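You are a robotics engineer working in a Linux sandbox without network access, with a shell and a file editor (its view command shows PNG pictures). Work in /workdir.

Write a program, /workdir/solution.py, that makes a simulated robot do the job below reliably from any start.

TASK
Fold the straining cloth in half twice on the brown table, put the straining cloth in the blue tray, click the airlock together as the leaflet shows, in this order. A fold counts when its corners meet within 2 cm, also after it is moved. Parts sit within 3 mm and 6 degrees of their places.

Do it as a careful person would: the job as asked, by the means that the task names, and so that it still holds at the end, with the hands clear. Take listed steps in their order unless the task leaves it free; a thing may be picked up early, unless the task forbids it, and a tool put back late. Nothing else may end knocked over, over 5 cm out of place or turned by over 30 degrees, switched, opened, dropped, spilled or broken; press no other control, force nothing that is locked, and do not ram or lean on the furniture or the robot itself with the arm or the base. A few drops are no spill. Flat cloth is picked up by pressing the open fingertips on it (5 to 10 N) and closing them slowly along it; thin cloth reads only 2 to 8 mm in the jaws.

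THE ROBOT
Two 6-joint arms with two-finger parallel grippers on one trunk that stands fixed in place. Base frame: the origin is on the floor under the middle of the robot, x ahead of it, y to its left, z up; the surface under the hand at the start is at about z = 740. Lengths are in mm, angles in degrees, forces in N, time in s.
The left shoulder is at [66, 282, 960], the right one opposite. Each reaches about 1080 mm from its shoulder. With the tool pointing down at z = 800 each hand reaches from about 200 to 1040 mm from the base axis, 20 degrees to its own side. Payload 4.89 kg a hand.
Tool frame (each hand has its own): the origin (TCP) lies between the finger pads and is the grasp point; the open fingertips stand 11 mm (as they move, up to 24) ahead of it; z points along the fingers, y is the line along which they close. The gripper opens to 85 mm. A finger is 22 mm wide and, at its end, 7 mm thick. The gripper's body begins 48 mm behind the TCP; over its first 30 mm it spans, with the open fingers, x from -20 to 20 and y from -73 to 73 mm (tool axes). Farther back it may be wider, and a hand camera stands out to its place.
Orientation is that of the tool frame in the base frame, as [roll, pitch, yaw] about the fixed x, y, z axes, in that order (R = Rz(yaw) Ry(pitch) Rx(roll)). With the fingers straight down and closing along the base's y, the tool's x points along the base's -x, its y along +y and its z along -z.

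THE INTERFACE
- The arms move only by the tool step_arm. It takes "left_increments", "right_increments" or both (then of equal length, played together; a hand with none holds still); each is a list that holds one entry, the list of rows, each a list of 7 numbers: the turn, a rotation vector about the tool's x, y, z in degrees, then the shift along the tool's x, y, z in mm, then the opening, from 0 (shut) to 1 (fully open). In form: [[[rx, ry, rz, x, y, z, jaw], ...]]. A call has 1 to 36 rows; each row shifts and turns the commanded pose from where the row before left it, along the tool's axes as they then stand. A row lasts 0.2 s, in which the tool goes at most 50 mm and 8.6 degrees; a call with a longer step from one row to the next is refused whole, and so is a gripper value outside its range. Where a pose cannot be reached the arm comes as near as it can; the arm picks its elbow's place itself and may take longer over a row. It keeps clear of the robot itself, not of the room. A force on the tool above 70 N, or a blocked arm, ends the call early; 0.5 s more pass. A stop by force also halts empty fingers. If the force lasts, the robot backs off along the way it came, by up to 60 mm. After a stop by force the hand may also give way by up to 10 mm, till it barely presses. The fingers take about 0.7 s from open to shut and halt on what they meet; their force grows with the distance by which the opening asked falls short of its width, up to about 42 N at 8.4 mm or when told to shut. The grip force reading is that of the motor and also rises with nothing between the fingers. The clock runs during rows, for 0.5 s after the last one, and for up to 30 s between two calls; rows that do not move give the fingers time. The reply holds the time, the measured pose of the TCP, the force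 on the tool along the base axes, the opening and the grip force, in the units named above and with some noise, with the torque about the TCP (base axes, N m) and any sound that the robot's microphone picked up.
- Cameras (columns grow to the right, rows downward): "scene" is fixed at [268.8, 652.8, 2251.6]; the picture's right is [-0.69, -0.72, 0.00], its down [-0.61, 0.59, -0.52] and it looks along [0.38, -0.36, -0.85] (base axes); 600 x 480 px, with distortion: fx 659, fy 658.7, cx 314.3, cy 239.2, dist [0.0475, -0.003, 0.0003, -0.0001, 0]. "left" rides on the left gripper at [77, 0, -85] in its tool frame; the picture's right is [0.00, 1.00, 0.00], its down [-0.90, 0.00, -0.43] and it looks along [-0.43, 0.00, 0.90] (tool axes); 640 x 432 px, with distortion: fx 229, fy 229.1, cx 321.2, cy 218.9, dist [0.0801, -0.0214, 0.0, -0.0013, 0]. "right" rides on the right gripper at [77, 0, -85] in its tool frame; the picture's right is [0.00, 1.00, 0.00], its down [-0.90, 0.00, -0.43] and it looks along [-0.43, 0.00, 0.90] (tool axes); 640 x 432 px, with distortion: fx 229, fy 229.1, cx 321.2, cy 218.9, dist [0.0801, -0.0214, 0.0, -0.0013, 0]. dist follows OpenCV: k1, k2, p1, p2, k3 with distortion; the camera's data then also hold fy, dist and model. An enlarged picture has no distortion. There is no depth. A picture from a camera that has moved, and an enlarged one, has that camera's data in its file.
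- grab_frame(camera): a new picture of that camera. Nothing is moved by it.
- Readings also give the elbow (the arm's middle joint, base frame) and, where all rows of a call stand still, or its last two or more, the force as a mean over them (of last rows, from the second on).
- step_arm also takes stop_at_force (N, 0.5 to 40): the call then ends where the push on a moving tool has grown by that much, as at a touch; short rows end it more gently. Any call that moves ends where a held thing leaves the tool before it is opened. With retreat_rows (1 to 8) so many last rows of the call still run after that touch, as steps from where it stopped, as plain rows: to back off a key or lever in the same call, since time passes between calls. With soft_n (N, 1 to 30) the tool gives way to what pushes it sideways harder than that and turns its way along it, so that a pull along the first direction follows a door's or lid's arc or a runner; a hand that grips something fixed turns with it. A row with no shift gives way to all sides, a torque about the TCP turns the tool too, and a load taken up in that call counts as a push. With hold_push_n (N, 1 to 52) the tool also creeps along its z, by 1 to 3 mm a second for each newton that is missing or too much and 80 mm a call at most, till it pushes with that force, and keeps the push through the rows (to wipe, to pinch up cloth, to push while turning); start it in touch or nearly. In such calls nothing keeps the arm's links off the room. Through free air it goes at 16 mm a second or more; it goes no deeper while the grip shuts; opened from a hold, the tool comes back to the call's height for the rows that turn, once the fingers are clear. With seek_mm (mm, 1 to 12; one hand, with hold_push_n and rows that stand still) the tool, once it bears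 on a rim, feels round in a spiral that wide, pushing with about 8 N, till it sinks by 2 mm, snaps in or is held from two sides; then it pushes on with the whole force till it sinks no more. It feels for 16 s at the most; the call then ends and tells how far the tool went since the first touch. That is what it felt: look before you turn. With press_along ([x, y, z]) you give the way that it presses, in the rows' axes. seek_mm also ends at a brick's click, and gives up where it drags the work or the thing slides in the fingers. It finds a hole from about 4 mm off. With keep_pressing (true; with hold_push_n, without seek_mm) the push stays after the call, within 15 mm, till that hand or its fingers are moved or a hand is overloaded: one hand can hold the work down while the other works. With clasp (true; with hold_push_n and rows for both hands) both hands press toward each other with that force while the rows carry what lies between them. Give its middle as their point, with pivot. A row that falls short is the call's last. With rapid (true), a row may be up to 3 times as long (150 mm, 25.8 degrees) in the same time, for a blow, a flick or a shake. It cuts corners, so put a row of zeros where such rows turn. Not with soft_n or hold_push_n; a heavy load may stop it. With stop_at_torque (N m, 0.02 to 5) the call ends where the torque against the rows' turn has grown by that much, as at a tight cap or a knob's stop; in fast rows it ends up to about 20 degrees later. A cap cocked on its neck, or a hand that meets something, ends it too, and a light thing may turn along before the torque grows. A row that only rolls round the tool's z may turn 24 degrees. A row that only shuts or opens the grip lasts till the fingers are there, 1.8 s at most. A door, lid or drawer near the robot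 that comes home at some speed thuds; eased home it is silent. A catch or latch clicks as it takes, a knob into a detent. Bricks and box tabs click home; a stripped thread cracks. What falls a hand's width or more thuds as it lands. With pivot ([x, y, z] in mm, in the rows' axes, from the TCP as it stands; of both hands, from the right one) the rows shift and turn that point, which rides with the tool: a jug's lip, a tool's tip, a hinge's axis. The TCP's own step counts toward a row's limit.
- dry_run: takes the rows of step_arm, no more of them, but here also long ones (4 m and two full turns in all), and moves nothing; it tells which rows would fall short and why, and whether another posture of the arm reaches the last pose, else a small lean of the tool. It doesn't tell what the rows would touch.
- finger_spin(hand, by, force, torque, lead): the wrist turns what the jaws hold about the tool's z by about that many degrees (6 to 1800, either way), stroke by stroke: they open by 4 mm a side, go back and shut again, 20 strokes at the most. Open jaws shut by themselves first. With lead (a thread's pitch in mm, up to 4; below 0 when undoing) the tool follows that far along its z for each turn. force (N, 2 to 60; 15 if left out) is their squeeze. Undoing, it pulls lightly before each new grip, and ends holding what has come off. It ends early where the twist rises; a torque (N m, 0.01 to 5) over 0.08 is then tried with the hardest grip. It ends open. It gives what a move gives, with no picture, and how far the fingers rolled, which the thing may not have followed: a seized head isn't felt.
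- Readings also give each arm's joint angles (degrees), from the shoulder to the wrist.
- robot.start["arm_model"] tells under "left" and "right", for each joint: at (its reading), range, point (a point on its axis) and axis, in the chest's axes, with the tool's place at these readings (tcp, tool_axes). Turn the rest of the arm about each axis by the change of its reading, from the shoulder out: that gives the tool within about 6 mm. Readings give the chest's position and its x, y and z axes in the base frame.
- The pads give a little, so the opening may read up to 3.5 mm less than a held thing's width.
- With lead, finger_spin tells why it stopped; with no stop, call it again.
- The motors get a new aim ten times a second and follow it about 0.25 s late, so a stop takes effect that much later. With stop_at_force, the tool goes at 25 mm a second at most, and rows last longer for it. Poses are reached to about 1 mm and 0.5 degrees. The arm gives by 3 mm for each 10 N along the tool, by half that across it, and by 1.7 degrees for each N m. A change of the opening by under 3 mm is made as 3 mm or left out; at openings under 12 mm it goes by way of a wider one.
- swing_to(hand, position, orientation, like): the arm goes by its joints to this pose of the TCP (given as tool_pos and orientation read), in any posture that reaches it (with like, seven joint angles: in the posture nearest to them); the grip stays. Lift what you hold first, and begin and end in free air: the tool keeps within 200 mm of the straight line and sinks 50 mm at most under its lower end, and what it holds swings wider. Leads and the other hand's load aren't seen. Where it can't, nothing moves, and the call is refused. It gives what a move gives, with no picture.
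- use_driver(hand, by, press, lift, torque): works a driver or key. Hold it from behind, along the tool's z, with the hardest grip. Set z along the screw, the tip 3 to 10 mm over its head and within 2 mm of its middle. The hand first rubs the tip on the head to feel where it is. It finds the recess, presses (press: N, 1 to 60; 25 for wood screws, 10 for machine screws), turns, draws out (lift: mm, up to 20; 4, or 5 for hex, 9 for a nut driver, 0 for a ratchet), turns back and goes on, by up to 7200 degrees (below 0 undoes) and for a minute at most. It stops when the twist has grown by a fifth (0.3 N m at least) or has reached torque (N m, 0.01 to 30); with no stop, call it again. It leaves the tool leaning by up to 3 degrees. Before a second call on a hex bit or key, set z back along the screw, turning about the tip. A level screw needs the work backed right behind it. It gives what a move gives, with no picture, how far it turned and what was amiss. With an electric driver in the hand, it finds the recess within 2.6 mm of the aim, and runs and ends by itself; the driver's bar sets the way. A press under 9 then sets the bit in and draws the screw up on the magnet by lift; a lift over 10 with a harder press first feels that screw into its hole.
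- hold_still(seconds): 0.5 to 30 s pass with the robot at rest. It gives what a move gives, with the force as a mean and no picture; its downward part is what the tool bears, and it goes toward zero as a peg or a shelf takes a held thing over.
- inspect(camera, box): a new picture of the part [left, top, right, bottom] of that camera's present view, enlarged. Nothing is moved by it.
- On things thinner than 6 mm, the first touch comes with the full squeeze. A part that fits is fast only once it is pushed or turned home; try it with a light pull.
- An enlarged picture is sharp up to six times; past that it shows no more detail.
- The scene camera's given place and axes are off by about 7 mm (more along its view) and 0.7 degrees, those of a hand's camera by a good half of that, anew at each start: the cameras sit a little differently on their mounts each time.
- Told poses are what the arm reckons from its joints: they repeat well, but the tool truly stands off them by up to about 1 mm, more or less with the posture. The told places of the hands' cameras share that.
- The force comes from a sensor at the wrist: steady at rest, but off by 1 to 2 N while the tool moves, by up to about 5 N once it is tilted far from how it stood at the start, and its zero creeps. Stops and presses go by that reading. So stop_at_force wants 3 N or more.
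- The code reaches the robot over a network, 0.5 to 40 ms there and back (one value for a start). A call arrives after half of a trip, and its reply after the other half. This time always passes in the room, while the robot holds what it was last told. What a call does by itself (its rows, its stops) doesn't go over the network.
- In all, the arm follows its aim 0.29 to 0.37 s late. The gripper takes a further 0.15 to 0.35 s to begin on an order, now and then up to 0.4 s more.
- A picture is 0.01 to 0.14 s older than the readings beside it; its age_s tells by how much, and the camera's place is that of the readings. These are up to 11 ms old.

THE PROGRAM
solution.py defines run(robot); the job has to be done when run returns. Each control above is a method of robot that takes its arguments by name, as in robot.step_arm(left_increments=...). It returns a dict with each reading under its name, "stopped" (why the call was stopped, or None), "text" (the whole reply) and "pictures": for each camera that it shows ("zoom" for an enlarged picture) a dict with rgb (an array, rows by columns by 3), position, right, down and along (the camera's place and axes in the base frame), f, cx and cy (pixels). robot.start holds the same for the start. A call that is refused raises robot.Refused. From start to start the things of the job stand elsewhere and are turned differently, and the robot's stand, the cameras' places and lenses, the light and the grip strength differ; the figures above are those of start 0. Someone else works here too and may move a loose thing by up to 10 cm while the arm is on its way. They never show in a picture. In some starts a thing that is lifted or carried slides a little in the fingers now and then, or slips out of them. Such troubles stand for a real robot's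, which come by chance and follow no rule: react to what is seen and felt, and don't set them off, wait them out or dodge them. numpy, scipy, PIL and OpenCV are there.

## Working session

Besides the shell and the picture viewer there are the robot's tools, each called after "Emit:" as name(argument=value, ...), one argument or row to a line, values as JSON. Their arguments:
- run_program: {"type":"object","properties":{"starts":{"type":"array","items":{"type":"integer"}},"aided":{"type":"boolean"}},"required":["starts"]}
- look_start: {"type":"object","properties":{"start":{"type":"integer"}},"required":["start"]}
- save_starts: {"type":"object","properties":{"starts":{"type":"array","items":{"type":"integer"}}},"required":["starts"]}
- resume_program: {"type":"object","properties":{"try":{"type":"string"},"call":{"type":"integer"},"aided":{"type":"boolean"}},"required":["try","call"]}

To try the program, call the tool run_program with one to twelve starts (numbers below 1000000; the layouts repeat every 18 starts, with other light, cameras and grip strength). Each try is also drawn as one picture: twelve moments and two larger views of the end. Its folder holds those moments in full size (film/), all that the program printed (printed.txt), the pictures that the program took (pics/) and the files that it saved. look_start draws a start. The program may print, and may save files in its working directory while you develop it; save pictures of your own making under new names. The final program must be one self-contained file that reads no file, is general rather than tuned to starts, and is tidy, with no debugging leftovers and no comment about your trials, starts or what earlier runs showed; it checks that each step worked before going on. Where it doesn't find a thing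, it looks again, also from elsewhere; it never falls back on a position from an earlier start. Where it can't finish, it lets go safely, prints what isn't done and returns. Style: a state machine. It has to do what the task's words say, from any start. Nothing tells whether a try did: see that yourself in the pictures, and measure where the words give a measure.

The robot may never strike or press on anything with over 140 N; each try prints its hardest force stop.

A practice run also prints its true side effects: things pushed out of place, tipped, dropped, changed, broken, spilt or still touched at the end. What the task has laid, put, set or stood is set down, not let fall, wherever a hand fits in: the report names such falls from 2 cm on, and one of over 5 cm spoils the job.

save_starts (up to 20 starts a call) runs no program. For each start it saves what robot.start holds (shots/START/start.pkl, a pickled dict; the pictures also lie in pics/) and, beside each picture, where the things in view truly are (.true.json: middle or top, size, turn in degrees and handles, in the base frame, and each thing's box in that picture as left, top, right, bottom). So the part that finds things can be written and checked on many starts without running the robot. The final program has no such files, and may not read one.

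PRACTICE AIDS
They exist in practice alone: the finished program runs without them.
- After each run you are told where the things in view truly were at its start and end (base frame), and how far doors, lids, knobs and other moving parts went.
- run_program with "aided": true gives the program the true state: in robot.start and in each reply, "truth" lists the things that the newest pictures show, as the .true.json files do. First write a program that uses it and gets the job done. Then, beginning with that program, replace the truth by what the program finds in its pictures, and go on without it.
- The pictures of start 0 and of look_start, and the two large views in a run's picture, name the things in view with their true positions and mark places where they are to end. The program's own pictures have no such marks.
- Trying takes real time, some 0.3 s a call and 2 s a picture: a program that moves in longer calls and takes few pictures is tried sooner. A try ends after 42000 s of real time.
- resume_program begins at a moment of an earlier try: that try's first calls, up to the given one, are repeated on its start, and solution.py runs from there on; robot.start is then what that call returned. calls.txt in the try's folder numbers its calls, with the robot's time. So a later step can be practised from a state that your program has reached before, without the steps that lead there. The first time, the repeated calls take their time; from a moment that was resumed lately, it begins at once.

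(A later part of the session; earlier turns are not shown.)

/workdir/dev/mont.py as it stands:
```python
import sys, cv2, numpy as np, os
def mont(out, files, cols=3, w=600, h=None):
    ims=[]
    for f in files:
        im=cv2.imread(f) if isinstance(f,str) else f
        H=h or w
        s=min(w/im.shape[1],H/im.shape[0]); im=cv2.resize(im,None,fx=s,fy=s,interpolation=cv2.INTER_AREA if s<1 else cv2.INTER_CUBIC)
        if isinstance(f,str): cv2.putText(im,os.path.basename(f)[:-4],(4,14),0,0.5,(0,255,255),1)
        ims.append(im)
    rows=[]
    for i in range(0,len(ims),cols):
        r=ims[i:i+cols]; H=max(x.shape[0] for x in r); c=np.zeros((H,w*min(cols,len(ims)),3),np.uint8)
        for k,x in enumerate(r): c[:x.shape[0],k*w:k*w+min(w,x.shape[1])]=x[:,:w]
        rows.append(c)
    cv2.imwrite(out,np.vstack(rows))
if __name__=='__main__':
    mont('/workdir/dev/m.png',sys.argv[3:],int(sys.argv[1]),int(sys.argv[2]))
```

```bash
cd /workdir; sed -n '/== park_parts/,$p' runs/015_start270/log.txt | grep -v "^ *$" | head -62 | cut -c1-210; echo; echo "#### 273"; sed -n '/== first_fold/,$p' runs/015_start273/log.txt | grep -v "^ *$" | head -24 | cut -c1-210;  echo "#### 279"; sed -n '/== first_fold/,$p' runs/015_start279/log.txt | grep -v "^ *$" | head -24 | cut -c1-210
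```

```text
== park_parts c62 rt427 t94
   shot 019
   shot 020
  locate bell [883.6, -92.2] off [0.6, -0.2] t98 r(915,-78,893.1) w16.0
   shot 021
  filled 1.00
  touch False t103 r(884,-92,751.7) w41.9
  take  t107 r(885,-92,791.5) w20.8
  touch True t116 r(905,-555,751.5) w20.8
  set_down  t119 r(905,-554,797.4) w35.5
== assess_cloth c78 rt541 t119
   shot 022
  see cover 0.26 box [799.1, -27.8] a42 258x158 line -70
      true [[813, 72, 741], [895, 36, 754], [722, -89, 741], [772, 51, 749]] gaps [47, 90, 124, 149, 185, 214]
      edges [826, 104][733, -152] L273 m240; [733, -152][906, 43] L261 m224; [826, 104][699, -35] L189 m191; [906, 43][699, -35] L222 m130
      t124 r(776,-129,1074.7) w84.8
== spread_by_pinch c81 rt559 t124
  can_move True t124
  press 7 t139 l(838,75,741.7) w3.2 F[0, 0, 6] r(754,-116,741.4) w35.8
  press 7 t148 l(838,75,741.8) w3.2 F[0, 0, 6] r(755,-116,742.0) w1.9 F[0, 0, 8]
  pinch  t149 l(838,75,766.5) w2.9 r(754,-116,766.0) w1.9
  hang  t154 l(543,32,1089.7) w1.9 r(544,-171,1091.1) w1.9
  touch True t159 l(542,105,1089.7) w1.9 r(544,-244,1091.3) w1.9
  pull_taut  t160 l(543,99,1089.9) w1.9 r(543,-239,1090.5) w1.9
  draw_on  t169 l(898,98,790.5) w22.1 r(899,-235,790.5) w22.1
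== assess_cloth c92 rt1555 t169
   shot 023
  see cover 0.55 box [866.5, -86.6] a-54 337x317 line -70
      true [[873, 103, 752], [652, -38, 741], [841, -311, 749], [698, -92, 742]] gaps [71, 262, 262, 262, 332, 415]
      edges [650, -36][844, -312] L336 m410 clean; [889, 138][650, -36] L295 m371 clean; [650, -36][893, -276] L341 m294
      t175 l(642,331,990.6) w22.1 r(775,-129,1075.7) w84.8
== spread_by_pinch c95 rt1573 t175
  can_move True t175
  press 7 t186 l(687,-30,741.0) w1.9 F[1, -2, 6] r(858,-276,739.8) w48.6
  press 7 t191 l(687,-30,741.1) w1.9 F[1, -2, 6] r(859,-276,741.6) w1.9 F[0, 2, 7]
  pinch  t192 l(686,-30,765.7) w1.9 r(858,-277,765.1) w1.9
  hang  t196 l(544,78,1090.0) w1.9 r(542,-218,1089.3) w1.9
  touch True t197 l(544,84,1089.7) w1.9 r(542,-223,1089.4) w1.9
  pull_taut  t198 l(543,78,1090.7) w1.9 r(543,-219,1090.4) w1.9
  draw_on  t207 l(919,80,791.2) w22.1 r(920,-218,791.5) w22.1
== assess_cloth c106 rt2044 t207
   shot 024
  see cover 0.86 box [773.0, -75.1] a-87 335x306 line -70
      true [[617, 83, 744], [882, 93, 742], [888, -238, 741], [636, -252, 741]] gaps [252, 265, 331, 336, 420, 424]
      edges [617, 84][637, -250] L334 m421 clean; [917, 102][617, 84] L301 m364 clean; [637, -250][924, -234] L287 m356 clean; [924, -234][917, 102] L336 m341 clean
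      t212 l(642,330,990.6) w22.1 r(775,-130,1075.5) w85.1
== first_fold c109 rt2062 t212
  slide  t222 l(600,47,845.2) w56.0 r(599,-187,845.2) w56.0
   shot 025
  see cover 0.83 box [719.9, -70.3] a89 337x302 line -70
      true [[573, 94, 734], [839, 91, 742], [825, -240, 741], [574, -237, 731]] gaps [251, 266, 331, 331, 418, 422]
      edges [576, 95][580, -234] L329 m415 clean; [873, 97][576, 95] L297 m359 clean; [580, -234][858, -238] L278 m340 clean; [858, -238][873, 97] L336 m337 clean
      t226 l(642,329,990.9) w56.0 r(775,-130,1076.4) w85.1
  take_overhang  t235 l(591,82,742.2) w9.3 F[2, -2, 4] r(592,-222,743.8) w1.6 F[2, 1, 5]
   shot 026
   shot 027
  see_corners [[626.5, 79.0], [645.8, -254.1]] L334 true [[684, 89, 843], [628, 78, 741], [642, -254, 741], [684, -236, 850]] t248 l(693,82,829.3) w9.6 r(693,-221,828.7) w1.6
  lay_end  t250 l(652,66,753.9) w9.3 r(670,-238,753.6) w1.6
== assess_cloth c130 rt2501 t254 l(592,66,809.7) w15.7 r(609,-238,808.7) w14.4
   shot 028
   shot 029
   shot 030

#### 273
== first_fold c93 rt2024 t184
  slide  t194 l(600,47,845.5) w56.3 r(599,-189,845.7) w56.0
   shot 022
  see cover 0.85 box [722.9, -74.9] a88 344x295 line -70
      true [[578, 96, 730], [841, 81, 742], [835, -244, 747], [576, -239, 728]] gaps [260, 264, 325, 335, 416, 427]
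      edges [582, 102][581, -237] L340 m412 clean; [874, 86][582, 102] L292 m357 clean; [581, -237][865, -249] L284 m334 clean; [865, -249][874, 86] L336 m334 clean
      t198 l(641,330,989.2) w56.3 r(776,-129,1075.4) w84.8
  take_overhang  t207 l(589,83,742.1) w1.6 r(591,-223,741.9) w11.5
   shot 023
   shot 024
  see_corners [[625.1, 76.2], [644.7, -254.0]] L331 true [[688, 81, 838], [625, 77, 741], [645, -255, 741], [683, -229, 837]] t220 l(693,82,829.5) w1.6 r(692,-222,829.2) w11.5
  lay_end  t222 l(651,65,754.2) w1.6 r(669,-240,753.6) w11.5
== assess_cloth c114 rt2443 t226 l(590,65,809.6) w15.7 r(608,-240,809.5) w15.1
   shot 025
  see cover 0.36 box [650.4, -119.0] a84 356x152 line -70
      true [[556, -115, 674], [629, 63, 741], [586, -267, 740], [580, -289, 718]] gaps [32, 168, 181, 204, 333, 356]
      edges [628, 61][588, -291] L355 m351; [628, 61][664, -275] L339 m268; [696, 52][588, -291] L360 m268; [628, 61][568, -154] L223 m259
      t232 l(638,330,990.8) w15.7 r(774,-131,1076.6) w85.1
== spread_by_pinch c117 rt2496 t232
  can_move True t232
  press 7 t247 l(658,40,741.6) w3.2 F[0, -2, 8] r(619,-262,740.0) w48.4
  press 7 t252 l(658,40,741.6) w3.2 F[0, -2, 7] r(619,-261,742.4) w2.0 F[-2, 0, 7]
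  pinch  t254 l(658,41,766.0) w2.0 r(619,-262,768.1) w2.0
  hang  t257 l(541,81,1090.0) w2.0 r(542,-220,1090.7) w2.0
#### 279
== first_fold c175 rt3736 t365
  slide  t375 l(600,8,844.9) w56.4 r(601,-227,845.3) w56.4
   shot 031
  see cover 0.70 box [695.4, -106.7] a-89 338x245 line -109
      true [[732, 58, 743], [580, 56, 728], [574, -278, 734], [801, -263, 742]] gaps [153, 228, 328, 334, 371, 388]
      edges [587, 54][577, -275] L329 m385; [818, -274][791, 66] L341 m299; [577, -275][818, -274] L241 m294 clean; [791, 66][587, 54] L204 m226
      t379 l(639,330,989.5) w56.4 r(775,-170,1075.8) w85.2
  take_overhang  t388 l(591,43,742.4) w12.0 F[-3, -3, 0] r(592,-262,741.6) w1.6
   shot 032
   shot 033
  see_corners [[638.4, 68.4], [636.9, -267.7]] L336 true [[636, 65, 745], [688, 54, 829], [686, -276, 845], [636, -271, 749]] t400 l(694,43,829.1) w12.0 r(693,-261,828.6) w1.6
  lay_end  t402 l(664,52,753.9) w12.0 r(662,-253,753.6) w1.6
== assess_cloth c196 rt4150 t406 l(603,52,809.0) w15.2 r(602,-252,809.4) w14.4
   shot 034
  see cover 0.08 box [965.5, 117.5] a-90 103x88 line -109
      true [[602, 408, 19], [519, 316, 15], [536, 382, 8], [592, 283, 4]] gaps [69, 72, 81, 114, 124, 126]
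      edges 
      t412 l(638,330,990.5) w14.8 r(774,-169,1076.8) w84.8
== spread_by_pinch c199 rt4211 t412
TRACE P0.26 P0.52 E0.62 P0.82 E0.78 P0.83 F0.72 P0.08
```

```bash
cd /workdir; for s in 270 271 273 275 277 278 279 283 284; do echo "# $s $(grep locate_edge runs/015_start$s/log.txt | cut -c1-22)"; grep -B5 "take_overhang" runs/015_start$s/log.txt | grep "true\|take_overhang" | sed -e 's/ gaps.*//' | paste - - | cut -c1-190; done
```

```text
# 270   locate_edge 593.0 t6
      true [[573, 94, 734], [839, 91, 742], [825, -240, 741], [574, -237, 731]]	  take_overhang  t235 l(591,82,742.2) w9.3 F[2, -2, 4] r(592,-222,743.8) w1.6 F[2, 1, 5]
# 271   locate_edge 593.0 t6
      true [[577, 81, 728], [837, 75, 742], [838, -250, 748], [576, -248, 730]]	  take_overhang  t251 l(590,75,744.7) w1.6 F[-1, 2, 6] r(591,-233,744.1) w1.6 F[0, 0, 6]
      true [[578, -168, 733], [578, -157, 729], [908, -157, 741], [907, -182, 741]]	  take_overhang  t314 l(590,-27,742.4) w2.0 r(591,-160,742.6) w1.6
      true [[729, -170, 758], [721, -150, 764], [737, -156, 741], [739, -181, 741]]	  take_overhang  t355 r(592,-95,745.7) w3.2 F[1, 0, 6]
# 273   locate_edge 592.0 t6
      true [[578, 96, 730], [841, 81, 742], [835, -244, 747], [576, -239, 728]]	  take_overhang  t207 l(589,83,742.1) w1.6 r(591,-223,741.9) w11.5
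# 275   locate_edge 591.5 t6
      true [[576, 98, 733], [842, 86, 742], [839, -238, 749], [578, -235, 726]]	  take_overhang  t227 l(590,80,741.9) w10.1 r(590,-220,744.0) w1.4 F[0, -2, 4]
      true [[580, -170, 739], [579, -165, 731], [910, -168, 741], [910, -163, 742]]	  take_overhang  t292 l(589,-21,742.3) w2.2 r(589,-149,743.0) w2.2
      true [[727, -169, 743], [723, -161, 749], [738, -165, 741], [738, -162, 742]]	  take_overhang  t335 r(590,-81,743.7) w3.2
# 277   locate_edge 593.5 t6
      true [[577, 77, 729], [839, 67, 742], [843, -257, 750], [576, -257, 731]]	  take_overhang  t227 l(592,64,743.7) w8.6 F[1, -3, 6] r(592,-242,743.9) w1.6 F[-1, -1, 5]
      true [[578, -186, 748], [577, -183, 730], [908, -189, 741], [911, -184, 742]]	  take_overhang  t292 l(592,-41,742.3) w2.0 r(592,-168,742.5) w2.0
      true [[735, -184, 742], [729, -182, 752], [738, -185, 741], [740, -181, 741]]	  take_overhang  t333 r(593,-100,746.7) w2.7 F[0, -1, 7]
# 278   locate_edge 592.5 t7
      true [[578, 70, 728], [838, 53, 742], [833, -271, 750], [577, -261, 725]]	  take_overhang  t234 l(590,59,743.6) w1.6 r(590,-249,743.1) w1.6 F[-2, 2, 5]
      true [[572, -184, 737], [579, -190, 727], [907, -193, 741], [890, -170, 742]]	  take_overhang  t299 l(590,-44,742.7) w1.6 r(590,-174,742.5) w10.4 F[-2, 3, 3]
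      true [[732, -193, 754], [713, -182, 761], [733, -204, 741], [722, -184, 742]]	  take_overhang  t340 r(591,-118,746.1) w2.8 F[-1, 2, 6]
# 279   locate_edge 593.5 t6
      true [[697, 40, 742], [841, -215, 741], [578, -244, 727], [582, -28, 737]]	  take_overhang  t222 l(592,10,743.7) w2.4 r(592,-229,742.4) w2.0
      true [[568, -12, 741], [580, -237, 727], [909, -235, 741], [895, -15, 742]]	  take_overhang  t295 l(592,3,744.6) w2.0 F[-3, -2, 5] r(592,-220,743.2) w1.6
      true [[732, 58, 743], [580, 56, 728], [574, -278, 734], [801, -263, 742]]	  take_overhang  t388 l(591,43,742.4) w12.0 F[-3, -3, 0] r(592,-262,741.6) w1.6
# 283   locate_edge 592.5 t6
      true [[578, 87, 729], [840, 75, 743], [839, -251, 749], [576, -245, 729]]	  take_overhang  t224 l(591,79,741.8) w10.1 F[2, 4, 5] r(591,-227,742.1) w10.9
      true [[578, -175, 741], [577, -166, 729], [907, -172, 741], [912, -170, 741]]	  take_overhang  t289 l(591,-24,744.5) w2.3 F[2, 3, 8] r(591,-154,743.7) w2.0 F[1, -2, 4]
      true [[730, -171, 742], [729, -153, 750], [734, -160, 741], [738, -158, 741]]	  take_overhang  t330 r(591,-80,746.1) w3.1 F[0, -2, 6]
# 284   locate_edge 593.0 t6
      true [[575, 93, 728], [836, 78, 742], [838, -249, 748], [576, -241, 730]]	  take_overhang  t223 l(591,79,742.5) w2.0 F[-4, -4, -4] r(592,-226,743.7) w2.0 F[2, -3, 6]
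      true [[578, -152, 740], [576, -154, 729], [903, -173, 741], [881, -169, 742]]	  take_overhang  t287 l(591,-30,743.2) w2.0 F[-4, -3, -3] r(592,-149,743.4) w2.0 F[1, -2, 4]
      true [[729, -159, 760], [719, -149, 761], [737, -156, 741], [716, -145, 742]]	  take_overhang  t329 r(592,-82,746.0) w2.7 F[3, -2, 8]
```

```bash
cd /workdir; python3 dev/mont.py 3 480 runs/015_start270/025_*png runs/015_start270/026_*png runs/015_start270/027_*png runs/015_start273/022_*png runs/015_start273/023_*png runs/015_start273/024_*png
```

```text
(no output)
```

View /workdir/dev/m.png

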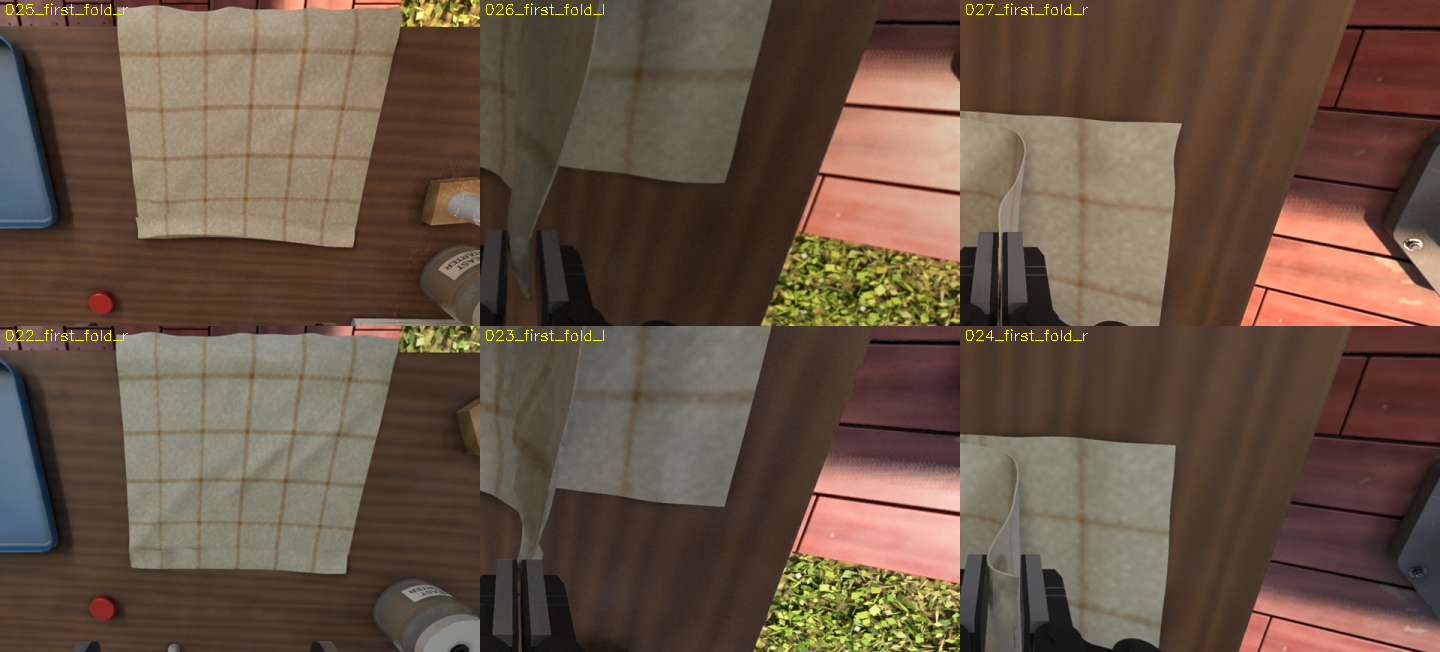

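```bash
cd /workdir && ls && wc -l src/*.py dev/*.py | tail -80 && cat build.sh
```

```text
__pycache__
build.sh
dev
pics
runs
shots
solution.py
src
start0
   284 src/p1_core.py
   286 src/p2_vision.py
   706 src/p3_job.py
    95 dev/a1.py
    15 dev/al.py
    28 dev/e1.py
    21 dev/e2.py
    20 dev/e3.py
    44 dev/e4.py
    66 dev/e5.py
   126 dev/e6.py
    73 dev/e7.py
     6 dev/ed.py
    24 dev/ik.py
   122 dev/lib0.py
    58 dev/lib1.py
   131 dev/lib2.py
   180 dev/lib3.py
    47 dev/lib4.py
     6 dev/m_air.py
     4 dev/m_full.py
    68 dev/mock.py
    50 dev/mock2.py
    17 dev/mont.py
    12 dev/t1.py
    25 dev/t_cloth.py
    19 dev/t_find.py
    26 dev/tour.py
    24 dev/util.py
     9 dev/v1.py
    16 dev/vu.py
    91 dev/wrap.py
  2699 total
#!/bin/sh
cd /workdir
if [ -n "$1" ]; then cat src/p1_core.py src/p2_vision.py src/p3_job.py dev/wrap.py dev/m_$1.py > solution.py; else cat src/p1_core.py src/p2_vision.py src/p3_job.py > solution.py; fi
python3 -m py_compile solution.py && wc -l solution.py
```

```bash
cd /workdir && cat src/p1_core.py
```

```text
"""Fold the straining cloth twice, lay it in the blue tray, then click the airlock together on the jar.

Lengths are in mm, angles in degrees, places in the robot's base frame.
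"""
from collections import Counter, namedtuple

import cv2
import numpy as np
from scipy.ndimage import gaussian_filter1d
from scipy.optimize import least_squares
from scipy.spatial.transform import Rotation

HANDS = ('left', 'right')
SIDE = {'left': 1, 'right': -1}
TABLE = 740.0                      # height of the table's top
OPEN = 85.0                        # widest opening of the jaws
TIP = 24.0                         # the shut fingertips stand this far ahead of the TCP
CAMERA_BACK, CAMERA_UP = 77.0, 109.0   # a hand's camera, from the shut fingertips
ARM_AXIS = {'left': np.array([60.0, 420.0, 960.0]), 'right': np.array([60.0, -420.0, 960.0])}


class Trouble(Exception):
    """A step did not go as planned."""


# ---------------------------------------------------------------- geometry

def vec(*values):
    return np.hstack(values).astype(float)


def norm(v):
    return float(np.linalg.norm(v))


def unit(v):
    return v / max(norm(v), 1e-9)


def toward(angle):
    return vec(np.cos(np.radians(angle)), np.sin(np.radians(angle)))


def heading(v):
    return float(np.degrees(np.arctan2(v[1], v[0])))


def left_of(v):
    return vec(-v[1], v[0])


def wrap(angle, period=360):
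    return (angle + period / 2) % period - period / 2


def turned(v, angle):
    return toward(angle) * v[0] + toward(angle + 90) * v[1]


def spin(rotvec):
    return Rotation.from_rotvec(rotvec, degrees=True).as_matrix()


def bearing(hand, place):
    """Heading from the hand's shoulder to a place."""
    return heading(np.asarray(place)[:2] - ARM_AXIS[hand][:2])


def tip_short(opening):
    """How far the fingertips draw back from their shut place as the jaws open."""
    return 13 * (opening / OPEN) ** 2.6


class Pose:
    """A hand's pose: the place of its shut fingertips, its yaw (the camera rides behind that heading),
    the lean of its fingers from straight down (a level vector) and its opening (None: as it is)."""

    def __init__(self, tip, yaw=0.0, lean=(0, 0), jaw=None):
        self.tip, self.yaw, self.lean, self.jaw = vec(*tip), yaw, vec(*lean), jaw

    @property
    def axes(self):
        return spin([self.lean[1], -self.lean[0], 0]) @ spin([0, 0, self.yaw]) @ np.diag([-1.0, 1.0, -1.0])

    @property
    def tcp(self):
        return self.tip - TIP * self.axes[:, 2]

    def but(self, **changes):
        return Pose(**{**vars(self), **changes})

    def moved(self, *shift):
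        return self.but(tip=self.tip + vec(*shift))

    def at_height(self, z):
        return self.but(tip=vec(self.tip[:2], z))

    def standing(self, z):
        """The pose at the height that puts the lowest corner of the fingertips at z."""
        return self.at_height(z + abs(self.axes[2]) @ (11, self.jaw / 2 + 7, -tip_short(self.jaw)))

    def hull(self):
        """Points on the outside of the fingers, the gripper's body and the camera."""
        boxes = ((11, self.jaw / 2 + 8, 0), (20, 45 + self.jaw / 3, -70), (36, 36, -100))
        points = [(a * x, b * y, z) for x, y, z in boxes for a in (-1, 0, 1) for b in (-1, 0, 1)]
        points += [(x, y, -88) for x in (60, 80, 100) for y in (-25, 0, 25)]
        return self.tip + np.array(points) @ self.axes.T

    def blend(self, other, share):
        def mix(a, b):
            return a + share * (b - a)
        return Pose(mix(self.tip, other.tip), mix(self.yaw, other.yaw), mix(self.lean, other.lean), other.jaw)


def reachable(hand, pose):
    """Whether the upper arm and forearm span the distance to the wrist, with the wrist's roll in range."""
    along = pose.axes[:, 2]
    wrist = pose.tcp - 242 * along - ARM_AXIS[hand]
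    out = vec(toward(heading(wrist) + SIDE[hand] * np.degrees(np.arcsin(133 / max(norm(wrist[:2]), 133)))), 0)
    joint = wrist - 100 * unit(np.cross(along, vec(left_of(out), 0)))
    return np.hypot(joint @ out, joint[2]) < 804 and abs(pose.yaw - bearing(hand, pose.tip)) < 162


def in_reach(hand, pose, way=None):
    """The pose, with the fingers leaned outward (or along way) just as far as the arm needs to get there."""
    way = toward(bearing(hand, pose.tip)) if way is None else way
    for extra in range(0, 72, 2):
        leaned = pose.but(lean=pose.lean + extra * way)
        if norm(leaned.lean) <= 63 and reachable(hand, leaned):
            return leaned
    raise Trouble(f'the {hand} hand cannot reach {np.round(pose.tip)}')


# ---------------------------------------------------------------- the arms

class Arms:
    """Moves the hands through poses and keeps their latest readings."""

    def __init__(self, robot):
        self.robot = robot
        self.reading = robot.start
        self.jaw = {hand: min(OPEN, self.width(hand)) for hand in HANDS}
        self.heard = ''

    def note(self, reply):
        self.reading = {**self.reading, **reply}
        self.heard += ''.join(line for line in reply['text'].splitlines() if line.startswith('heard'))
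        return reply

    def width(self, hand):
        return self.reading[hand + '_width']

    def force(self, hand):
        return vec(*self.reading[hand + '_contact_force'])

    def pose(self, hand):
        axes = Rotation.from_euler('xyz', self.reading[hand + '_orientation'], degrees=True).as_matrix()
        tip = vec(*self.reading[hand + '_tool_pos']) + TIP * axes[:, 2]
        lean = unit(axes[:2, 2]) * np.degrees(np.arctan2(norm(axes[:2, 2]), -axes[2, 2]))
        yaw = heading(-spin([-lean[1], lean[0], 0]) @ axes[:, 0])
        return Pose(tip, bearing(hand, tip) + wrap(yaw - bearing(hand, tip)), lean)

    def play(self, rows, **options):
        """Send rows for one or both hands; gives why they were stopped, or None."""
        for first in range(0, len(next(iter(rows.values()))), 36):
            part = {hand: [[float(v) for v in row] for row in each[first:first + 36]] for hand, each in rows.items()}
            reply = self.note(self.robot.step_arm(**{hand + '_increments': [each] for hand, each in part.items()},
                                                  **options))
            self.jaw.update({hand: each[-1][6] * OPEN for hand, each in part.items()})
            if reply['stopped']:
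                return reply['stopped']
        return None

    def rows_through(self, ways, step, turn=8):
        """Rows that take the hands through their poses in step with each other."""
        now = {hand: self.pose(hand) for hand in ways}
        jaw = dict(self.jaw)
        rows = {hand: [] for hand in ways}
        for leg in range(max(map(len, ways.values()))):
            goal = {hand: way[min(leg, len(way) - 1)] for hand, way in ways.items()}
            count = int(np.ceil(max(max(norm(goal[h].tip - now[h].tip) / step, norm(goal[h].tcp - now[h].tcp) / step,
                                        np.hypot(goal[h].yaw - now[h].yaw, norm(goal[h].lean - now[h].lean)) / turn, 1)
                                    for h in ways)))
            for hand in ways:
                jaw[hand] = jaw[hand] if goal[hand].jaw is None else goal[hand].jaw
                path = [now[hand].blend(goal[hand], k / count) for k in range(count + 1)]
                for a, b in zip(path, path[1:]):
                    rotation = Rotation.from_matrix(a.axes.T @ b.axes).as_rotvec(degrees=True)
                    rows[hand].append([*rotation, *(a.axes.T @ (b.tcp - a.tcp)), jaw[hand] / OPEN])
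            now = goal
        return rows

    def move(self, ways, step=45, **options):
        """Take each hand through its list of poses, and make sure that it got there."""
        stopped = self.play(self.rows_through(ways, step), **options)
        for hand, way in ways.items():
            miss = self.pose(hand).tip - way[-1].tip
            if norm(miss[:2] if 'hold_push_n' in options else miss) > 9:
                raise Trouble(f'the {hand} hand stopped short of {np.round(way[-1].tip)}: {stopped}')

    def go(self, hand, *poses, **options):
        self.move({hand: poses}, **options)

    def can_move(self, ways):
        """Whether the arms could take these poses without falling short or meeting each other."""
        rows = self.rows_through(ways, step=2000, turn=180)
        reply = self.robot.dry_run(**{hand + '_increments': [np.array(each).tolist()] for hand, each in rows.items()})
        return 'every row' in reply['text']

    def touch(self, ways, force=4, step=3):
        """Move gently until a hand meets something; tells whether one did."""
        return self.play(self.rows_through(ways, step), stop_at_force=force) is not None

    def grip(self, hands, *openings, **options):
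        """Stand still and take the jaws through these openings, one row each."""
        return self.play({hand: [[0, 0, 0, 0, 0, 0, w / OPEN] for w in openings] for hand in hands}, **options)

    def press(self, hand, force, openings, **options):
        """Push straight down with that force, whichever way the fingers lean, for a row at each opening."""
        down = [float(v) for v in self.pose(hand).axes.T @ [0, 0, -1]]
        return self.grip([hand], *openings, hold_push_n=force, press_along=down, **options)

    def settle(self):
        self.note(self.robot.hold_still(seconds=0.5))


# ---------------------------------------------------------------- the hand cameras

class View:
    """An undistorted picture from a hand's camera; error is how the camera truly sits off its told mount."""

    def __init__(self, picture, tool_axes, error):
        self.picture, self.tool_axes = picture, tool_axes
        self.rgb = np.asarray(picture['rgb'])
        self.focal, self.middle = picture['f'], vec(picture['cx'], picture['cy'])
        self.position = vec(*picture['position']) + tool_axes @ error[:3]
        self.axes = spin(tool_axes @ error[3:]) @ np.array([picture[k] for k in ('right', 'down', 'along')], float).T

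    def pixels(self, points):
        local = (np.asarray(points, float) - self.position) @ self.axes
        return self.focal * local[..., :2] / np.maximum(local[..., 2:], 1) + self.middle

    def shadow(self, points, z):
        """Where points appear to lie if they are taken to be at height z."""
        rays = np.asarray(points, float) - self.position
        return self.position[:2] + rays[..., :2] * (z - self.position[2]) / np.minimum(rays[..., 2:], -1)


class Camera:
    """The camera on one hand."""

    def __init__(self, arms, hand):
        self.arms, self.hand = arms, hand
        self.error = np.zeros(6)
        self.frame, pose = arms.robot.start['pictures'][hand], arms.pose(hand)
        self.mount = {k: pose.axes.T @ (vec(*self.frame[k]) - (pose.tip if k == 'position' else 0))
                      for k in ('position', 'right', 'down', 'along')}

    def look(self, low, high, z):
        """An enlarged view of the level rectangle between two corners."""
        self.arms.settle()
        pose = self.arms.pose(self.hand)
        told = {k: pose.axes @ v + (pose.tip if k == 'position' else 0) for k, v in self.mount.items()}
        whole = View({**self.frame, **told}, pose.axes, self.error)
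        corners = whole.pixels([[x, y, z] for x in (low[0], high[0]) for y in (low[1], high[1])])
        size = vec(*whole.rgb.shape[1::-1])
        first = np.clip(corners.min(0) - 6, 0, size - 40)
        last = np.clip(corners.max(0) + 6, first + 40, size)
        reply = self.arms.note(self.arms.robot.inspect(camera=self.hand, box=[int(v) for v in (*first, *last)]))
        return View(reply['pictures']['zoom'], pose.axes, self.error)

    def look_at(self, place, radius):
        return self.look(place[:2] - radius, place[:2] + radius, place[2])

    def hover(self, place, height, yaw=None):
        """A pose that has the camera that high over a place, or as nearly over it as the arm reaches."""
        out = bearing(self.hand, place)
        yaw = out if yaw is None else yaw
        for back in range(0, 400, 10):
            pose = Pose(place + vec(CAMERA_BACK * toward(yaw) - back * toward(out), height - CAMERA_UP), yaw,
                        min(back / 4, 16) * toward(out))
            if reachable(self.hand, pose):
                return pose
        raise Trouble(f'the {self.hand} hand cannot look at {np.round(place)}')
```

```bash
cd /workdir && cat src/p2_vision.py
```

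```text
# ---------------------------------------------------------------- finding things

CLOTH = 334.0                      # side of the cloth
TRAY, TRAY_RIM = 230.0, TABLE + 22
JAR_RADIUS, LID_RADIUS, GROMMET_RADIUS, LID_TOP = 52.0, 46.0, 11.0, TABLE + 127
BLOCK_RADIUS, BLOCK_TOP = 43.0, TABLE + 24
CHAMBER_RADIUS, CHAMBER_TOP = 17.0, TABLE + 76
BELL_RADIUS, BELL_HEIGHT = 10.0, 32.0
CAP_RADIUS, CAP_HEIGHT = 19.5, 16.0


def disc(radius):
    reach = np.arange(-int(radius), int(radius) + 1)
    return (np.hypot(*np.meshgrid(reach, reach)) <= radius).astype(np.uint8)


def cylinder(centre, radius, top, foot=TABLE):
    return np.array([vec(centre + radius * toward(a), z) for a in range(0, 360, 15) for z in (foot, top)])


class Plan:
    """A view redrawn as from straight above for things at height z; columns run along x, rows along y."""

    def __init__(self, view, low, high, z, step=1.0):
        self.view, self.low, self.z, self.step = view, vec(*low), z, step
        self.x, self.y = np.meshgrid(np.arange(low[0], high[0], step), np.arange(low[1], high[1], step))
        pixels = view.pixels(np.dstack([self.x, self.y, np.full_like(self.x, z)])).astype(np.float32)
        self.seen = ((pixels > 1) & (pixels < vec(*view.rgb.shape[1::-1]) - 2)).all(2)
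        rgb = cv2.GaussianBlur(view.rgb.astype(np.float32), (0, 0), 1)
        rgb = cv2.remap(rgb, pixels[..., 0], pixels[..., 1], cv2.INTER_LINEAR, borderMode=cv2.BORDER_REPLICATE)
        self.red, self.green, self.blue = np.log(rgb + 4).transpose(2, 0, 1)
        # Warmth hardly changes between sun and shade. It is 0 for the wood, about -0.2 for white and beige things.
        self.warmth = self.red - 1.5 * self.green + 0.5 * self.blue
        if self.seen.any():
            self.warmth -= np.percentile(self.warmth[self.seen], 75)
        self.warmth[(rgb[..., 0] > 248) & (rgb[..., 1] < 224) & (rgb[..., 1] > 140)] = 0   # wood, its red overexposed
        self.bluish = self.seen & (self.blue - self.red > 0.35)
        self.pale = self.seen & (self.warmth < -0.12) & ~self.bluish

    @classmethod
    def around(cls, view, place, radius, step=0.5):
        return cls(view, place[:2] - radius, place[:2] + radius, place[2], step)

    def place(self, cells):
        return self.low + self.step * np.asarray(cells, float)

    def peak(self, image):
        return self.place(np.unravel_index(image.argmax(), image.shape)[::-1])

    def sample(self, image, places):
        cells = ((places - self.low) / self.step).astype(np.float32)
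        return cv2.remap(image.astype(np.float32), cells[..., 0], cells[..., 1], cv2.INTER_LINEAR,
                         borderMode=cv2.BORDER_REPLICATE)

    def mean_within(self, image, radius, hole=0):
        kernel = disc(radius / self.step).astype(np.float32)
        if hole:
            inner = disc(hole / self.step)
            kernel -= np.pad(inner, (len(kernel) - len(inner)) // 2)
        return cv2.filter2D(image.astype(np.float32), -1, kernel / kernel.sum())

    def hidden_by(self, solids):
        mask = np.zeros(self.x.shape, np.uint8)
        for points in solids:
            cells = np.clip((self.view.shadow(points, self.z) - self.low) / self.step, -1e4, 1e4)
            cv2.fillConvexPoly(mask, cv2.convexHull(cells.astype(np.int32)), 1)
        return mask > 0

    def outlines(self, mask, grain=2):
        """Outlines of the patches in a mask, largest first; gaps and specks finer than grain are dropped."""
        kernel = disc(grain / self.step)
        mask = cv2.morphologyEx(cv2.morphologyEx(mask.astype(np.uint8), cv2.MORPH_CLOSE, kernel), cv2.MORPH_OPEN, kernel)
        found = cv2.findContours(mask, cv2.RETR_EXTERNAL, cv2.CHAIN_APPROX_NONE)[0]
        return sorted((self.place(c[:, 0]).astype(np.float32) for c in found if len(c) > 12), key=area, reverse=True)

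    def circle(self, image, centre, radius, slack):
        """The middle of a circle of about that radius at which the image falls off outward, or None."""
        rays = np.array([toward(a) for a in range(0, 360, 4)])
        for slack in (slack, 2.5):
            radii = np.arange(radius - slack, radius + slack, 0.25)
            profiles = self.sample(image, centre + rays[:, None] * radii[:, None])
            rim = centre + rays * radii[gaussian_filter1d(profiles, 3, axis=1, order=1).argmin(1)][:, None]
            fit = least_squares(lambda c: np.linalg.norm(rim - c[:2], axis=1) - c[2], vec(centre, radius),
                                loss='cauchy', f_scale=0.5)
            centre, found = fit.x[:2], fit.x[2]
            radius = float(np.clip(found, 0.85 * radius, 1.15 * radius))
        return centre if np.mean(abs(fit.fun) < 0.8) > 0.55 and found == radius else None


def area(outline):
    return cv2.contourArea(np.float32(outline))


def centroid(outline):
    moments = cv2.moments(np.float32(outline))
    return vec(moments['m10'], moments['m01']) / max(moments['m00'], 1e-9)


def bounding_box(outline):
    """Middle, heading of the longer side, length and width."""
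    middle, sides, angle = cv2.minAreaRect(np.float32(outline))
    return vec(*middle), wrap(angle if sides[0] > sides[1] else angle + 90, 180), max(sides), min(sides)


def find_table_edge(view, low, high):
    """The x of the table's front edge: the strongest change of colour that runs all along y."""
    plan = Plan(view, low, high, TABLE, 0.5)
    hue = plan.red - 2 * plan.green + plan.blue
    change = sum(weight * abs(gaussian_filter1d(gaussian_filter1d(image, 8, axis=0), 2, axis=1, order=1))
                 for weight, image in ((2, hue), (1, plan.green)))
    change = np.minimum(change, 0.12).mean(0) * (plan.seen.mean(0) > 0.9)
    return float(plan.x[0, change.argmax()]) if change.max() > 2.5 * np.median(change[-80:]) else None


def find_tray(view, low, high):
    """The tray's middle and its heading (within 45 degrees of x)."""
    plan = Plan(view, low, high, TRAY_RIM)
    for outline in plan.outlines(plan.bluish)[:1]:
        middle, angle, length, width = bounding_box(outline)
        if abs(length - TRAY) < 18 and abs(width - TRAY) < 18:
            return middle, wrap(angle, 90)
    return None


def find_cap(view, low, high, z=TABLE + CAP_HEIGHT / 2):
    """The red patch of the cap's size that has wood all round it."""
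    plan = Plan(view, low, high, z, 0.5)
    for outline in plan.outlines(plan.seen & (plan.warmth > 0.4)):
        middle, _, length, width = bounding_box(outline)
        ring = centroid(outline) + (length / 2 + 6) * np.array([[toward(a) for a in range(0, 360, 10)]])
        if 33 < width < 46 and length < 62 and plan.sample(plan.pale, ring).mean() < 0.6:
            return centroid(outline)
    return None


def find_bell(view, low, high):
    """The light patch that best matches the outline of the upright bell."""
    plan = Plan(view, low, high, TABLE + BELL_HEIGHT / 2, 0.5)
    matches = []
    for outline in plan.outlines(plan.pale):
        if not 200 < area(outline) < 1600:
            continue
        middle = centroid(outline)
        model = cv2.convexHull(np.float32(view.shadow(cylinder(middle, BELL_RADIUS, TABLE + BELL_HEIGHT), plan.z)))[:, 0]
        shift = middle - centroid(model)
        shared = cv2.intersectConvexConvex(np.float32(model + shift), cv2.convexHull(outline))[0]
        ring = middle + 1.6 * (outline[None] - middle)
        if plan.sample(plan.blue, middle[None, None])[0, 0] > np.median(plan.sample(plan.blue, ring)) + 0.25:
            matches.append((shared / max(area(model), area(cv2.convexHull(outline))), middle + shift))
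    score, place = max(matches, key=lambda match: match[0], default=(0, None))
    return place if score > 0.6 else None


def find_jar(view, low, high, bare):
    """The middle of the jar's round pale lid; while that is bare, the middle of its dark grommet."""
    plan = Plan(view, low, high, LID_TOP)
    plain = plan.pale & (abs(plan.blue - cv2.medianBlur(plan.blue, 5)) < 0.1)
    face = plan.mean_within(plain, LID_RADIUS - 4, 26)
    spot = plan.mean_within(plan.red, 18, 12) - plan.mean_within(plan.red, 11)
    rim = np.clip(plan.mean_within(plan.blue, LID_RADIUS - 1, LID_RADIUS - 6)
                  - plan.mean_within(plan.blue, LID_RADIUS + 6, LID_RADIUS + 1), 0, 1)
    score = np.where(face > 0.8, rim + 0.5 * np.clip(spot, 0, 1), 0)
    if score.max() < 0.3:
        return None
    guess = plan.peak(np.where(score > score.max() - 0.3, spot, 0) if bare else score)
    close = Plan.around(view, vec(guess, LID_TOP), LID_RADIUS + 12)
    return close.circle(-close.red, guess, GROMMET_RADIUS, 4) if bare else close.circle(close.blue, guess, LID_RADIUS, 5)


def find_block(view, low, high, solids):
    """The middle of the block in which the chamber stands."""
    plan = Plan(view, low, high, BLOCK_TOP)
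    yellow = plan.green - plan.blue
    tan = plan.seen & (plan.warmth < -0.06) & (yellow > np.median(yellow[plan.seen]) + 0.06)
    free = ~plan.hidden_by(solids)
    score = np.where(plan.mean_within((tan | plan.pale) & free, 27) > 0.8,
                     plan.mean_within(tan & free, 31) - plan.mean_within((tan | plan.pale) & free, 62, 46), 0)
    if score.max() < 0.15:
        return None
    return plan.place(np.argwhere(score > score.max() - 0.05).mean(0)[::-1])


def find_chamber(view, place):
    """The middle of the chamber's rim, seen from straight above it against the yellowish block."""
    plan = Plan.around(view, vec(place, CHAMBER_TOP), 50)
    clear = plan.blue - plan.green
    score = plan.mean_within(clear, CHAMBER_RADIUS, 9) - plan.mean_within(clear, CHAMBER_RADIUS + 5, CHAMBER_RADIUS + 1)
    score[np.hypot(plan.x - place[0], plan.y - place[1]) > 25] = 0
    return plan.circle(clear, plan.peak(score), CHAMBER_RADIUS, 3) if score.max() > 0.08 else None


def filled_share(view, place, radius, foot, top):
    """How much of the outline that an upright part would have there shows something other than wood."""
    plan = Plan.around(view, vec(place, (foot + top) / 2), 75, 1)
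    inside = plan.hidden_by([cylinder(place, radius - 3, top - 2, foot + 2)]) & plan.seen
    return np.mean(abs(plan.warmth[inside]) > 0.07)


def mount_error(sightings, z):
    """How a camera sits off its told mount, from where one thing at height z appeared in several views.
    Gives the error and the largest disagreement that is left."""
    def misses(unknown):
        views = [View(view.picture, view.tool_axes, unknown[:6]) for view, _ in sightings]
        rays = [view.axes.T @ (vec(place, z) - view.position) for view, place in sightings]
        return np.ravel([new.shadow(new.position + new.axes @ ray, z) - unknown[6:] for new, ray in zip(views, rays)])

    spread = vec(3, 3, 3, 0.3, 0.3, 0.3)
    fit = least_squares(lambda unknown: vec(misses(unknown) / 0.3, unknown[:6] / spread),
                        vec(np.zeros(6), sightings[-1][1]))
    return fit.x[:6], abs(misses(fit.x)).max()


# ---------------------------------------------------------------- the cloth's outline

class Edge:
    """A stretch of the outline between two of its corners, named as seen from outside the cloth."""

    def __init__(self, outline, i, j):
        self.left, self.right = outline.corner(i), outline.corner(j)
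        self.middle, self.length = (self.left + self.right) / 2, norm(self.right - self.left)
        self.inward = left_of(unit(self.right - self.left))
        offsets = (outline.stretch(i, j) - self.left) @ self.inward
        self.clean = abs(offsets).max() < 16 and all(abs(outline.turn[k] - 88) < 26 for k in (i, j))
        squareness = sum(0.5 * min(outline.sharp[k], 75) - 0.6 * abs(outline.turn[k] - 90) for k in (i, j))
        # How much it looks like one of the cloth's own edges; those facing the robot were drawn out last.
        self.merit = min(self.length, 315) - 1.5 * max(0, -offsets.min() - 8) + squareness + 45 * self.inward[0]


class Outline:
    """The cloth's outline, counterclockwise, a point for each mm."""

    def __init__(self, points):
        points = points if cv2.contourArea(points, True) > 0 else points[::-1]
        points = gaussian_filter1d(points.astype(float), 1.5, axis=0, mode='wrap')
        run = np.r_[0, np.cumsum(np.linalg.norm(np.diff(points, axis=0), axis=1))]
        self.points = np.stack([np.interp(np.arange(run[-1]), run, points[:, k]) for k in (0, 1)], -1)
        self.cover = area(self.points) / CLOTH ** 2
        self.turn, self.sharp = self.bend(28), self.bend(9)
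        pointed = self.turn + 0.5 * self.sharp
        self.corners = [i for i in np.flatnonzero(self.turn > 38)
                        if pointed[i] >= pointed.take(range(i - 22, i + 23), mode='wrap').max()]

    def bend(self, span):
        before, after = (sign * (np.roll(self.points, -sign * span, 0) - self.points) @ [1, 1j] for sign in (-1, 1))
        return np.angle(after * before.conj(), deg=True)

    def stretch(self, i, j):
        return self.points.take(range(i, i + (j - i) % len(self.points) + 1), axis=0, mode='wrap')

    def corner(self, i):
        """Where the two sides at a corner meet."""
        sides = [self.stretch(i - 32, i - 6), self.stretch(i + 6, i + 32)]
        normals = np.array([np.linalg.svd(side - side.mean(0))[2][1] for side in sides])
        meet = np.linalg.lstsq(normals, [n @ side.mean(0) for n, side in zip(normals, sides)], rcond=None)[0]
        return meet if norm(meet - self.points[i]) < 7 else self.points[i]

    def outermost(self, way):
        """The corner that lies farthest along a direction."""
        return self.corner(int(np.argmax(self.points @ way)))

    def edges(self, shortest=140):
        pairs = [(i, j) for i in self.corners for j in self.corners
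                 if shortest < norm(self.points[i] - self.points[j]) < CLOTH + 22
                 and (j - i) % len(self.points) < 0.55 * len(self.points)]
        return sorted((Edge(self, i, j) for i, j in pairs), key=lambda edge: -edge.merit)

    def depth(self, place):
        return cv2.pointPolygonTest(np.float32(self.points), (float(place[0]), float(place[1])), True)

    def pinch_spot(self, corner, across, opening):
        """The place nearest to a corner at which both open fingertips stand on the cloth."""
        feet = [a * (opening / 2 + 4) * across + b * left_of(across) for a in (-1, 1) for b in (-7, 7)]
        steps = sorted((vec(a, b) for a in range(-90, 91, 3) for b in range(-90, 91, 3)), key=norm)
        for spot in corner + np.array(steps):
            if self.depth(spot) > 8 and all(self.depth(spot + foot) >= 5 for foot in feet):
                return spot
        return centroid(self.points)


def find_cloth(view, low, high, solids=(), least=6000, z=TABLE + 2):
    """The outline of the largest beige patch."""
    plan = Plan(view, low, high, z)
    beige = plan.pale & (plan.warmth > -0.42) & ~plan.hidden_by(solids)
    return next((Outline(outline) for outline in plan.outlines(beige)[:1] if area(outline) > least), None)
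```

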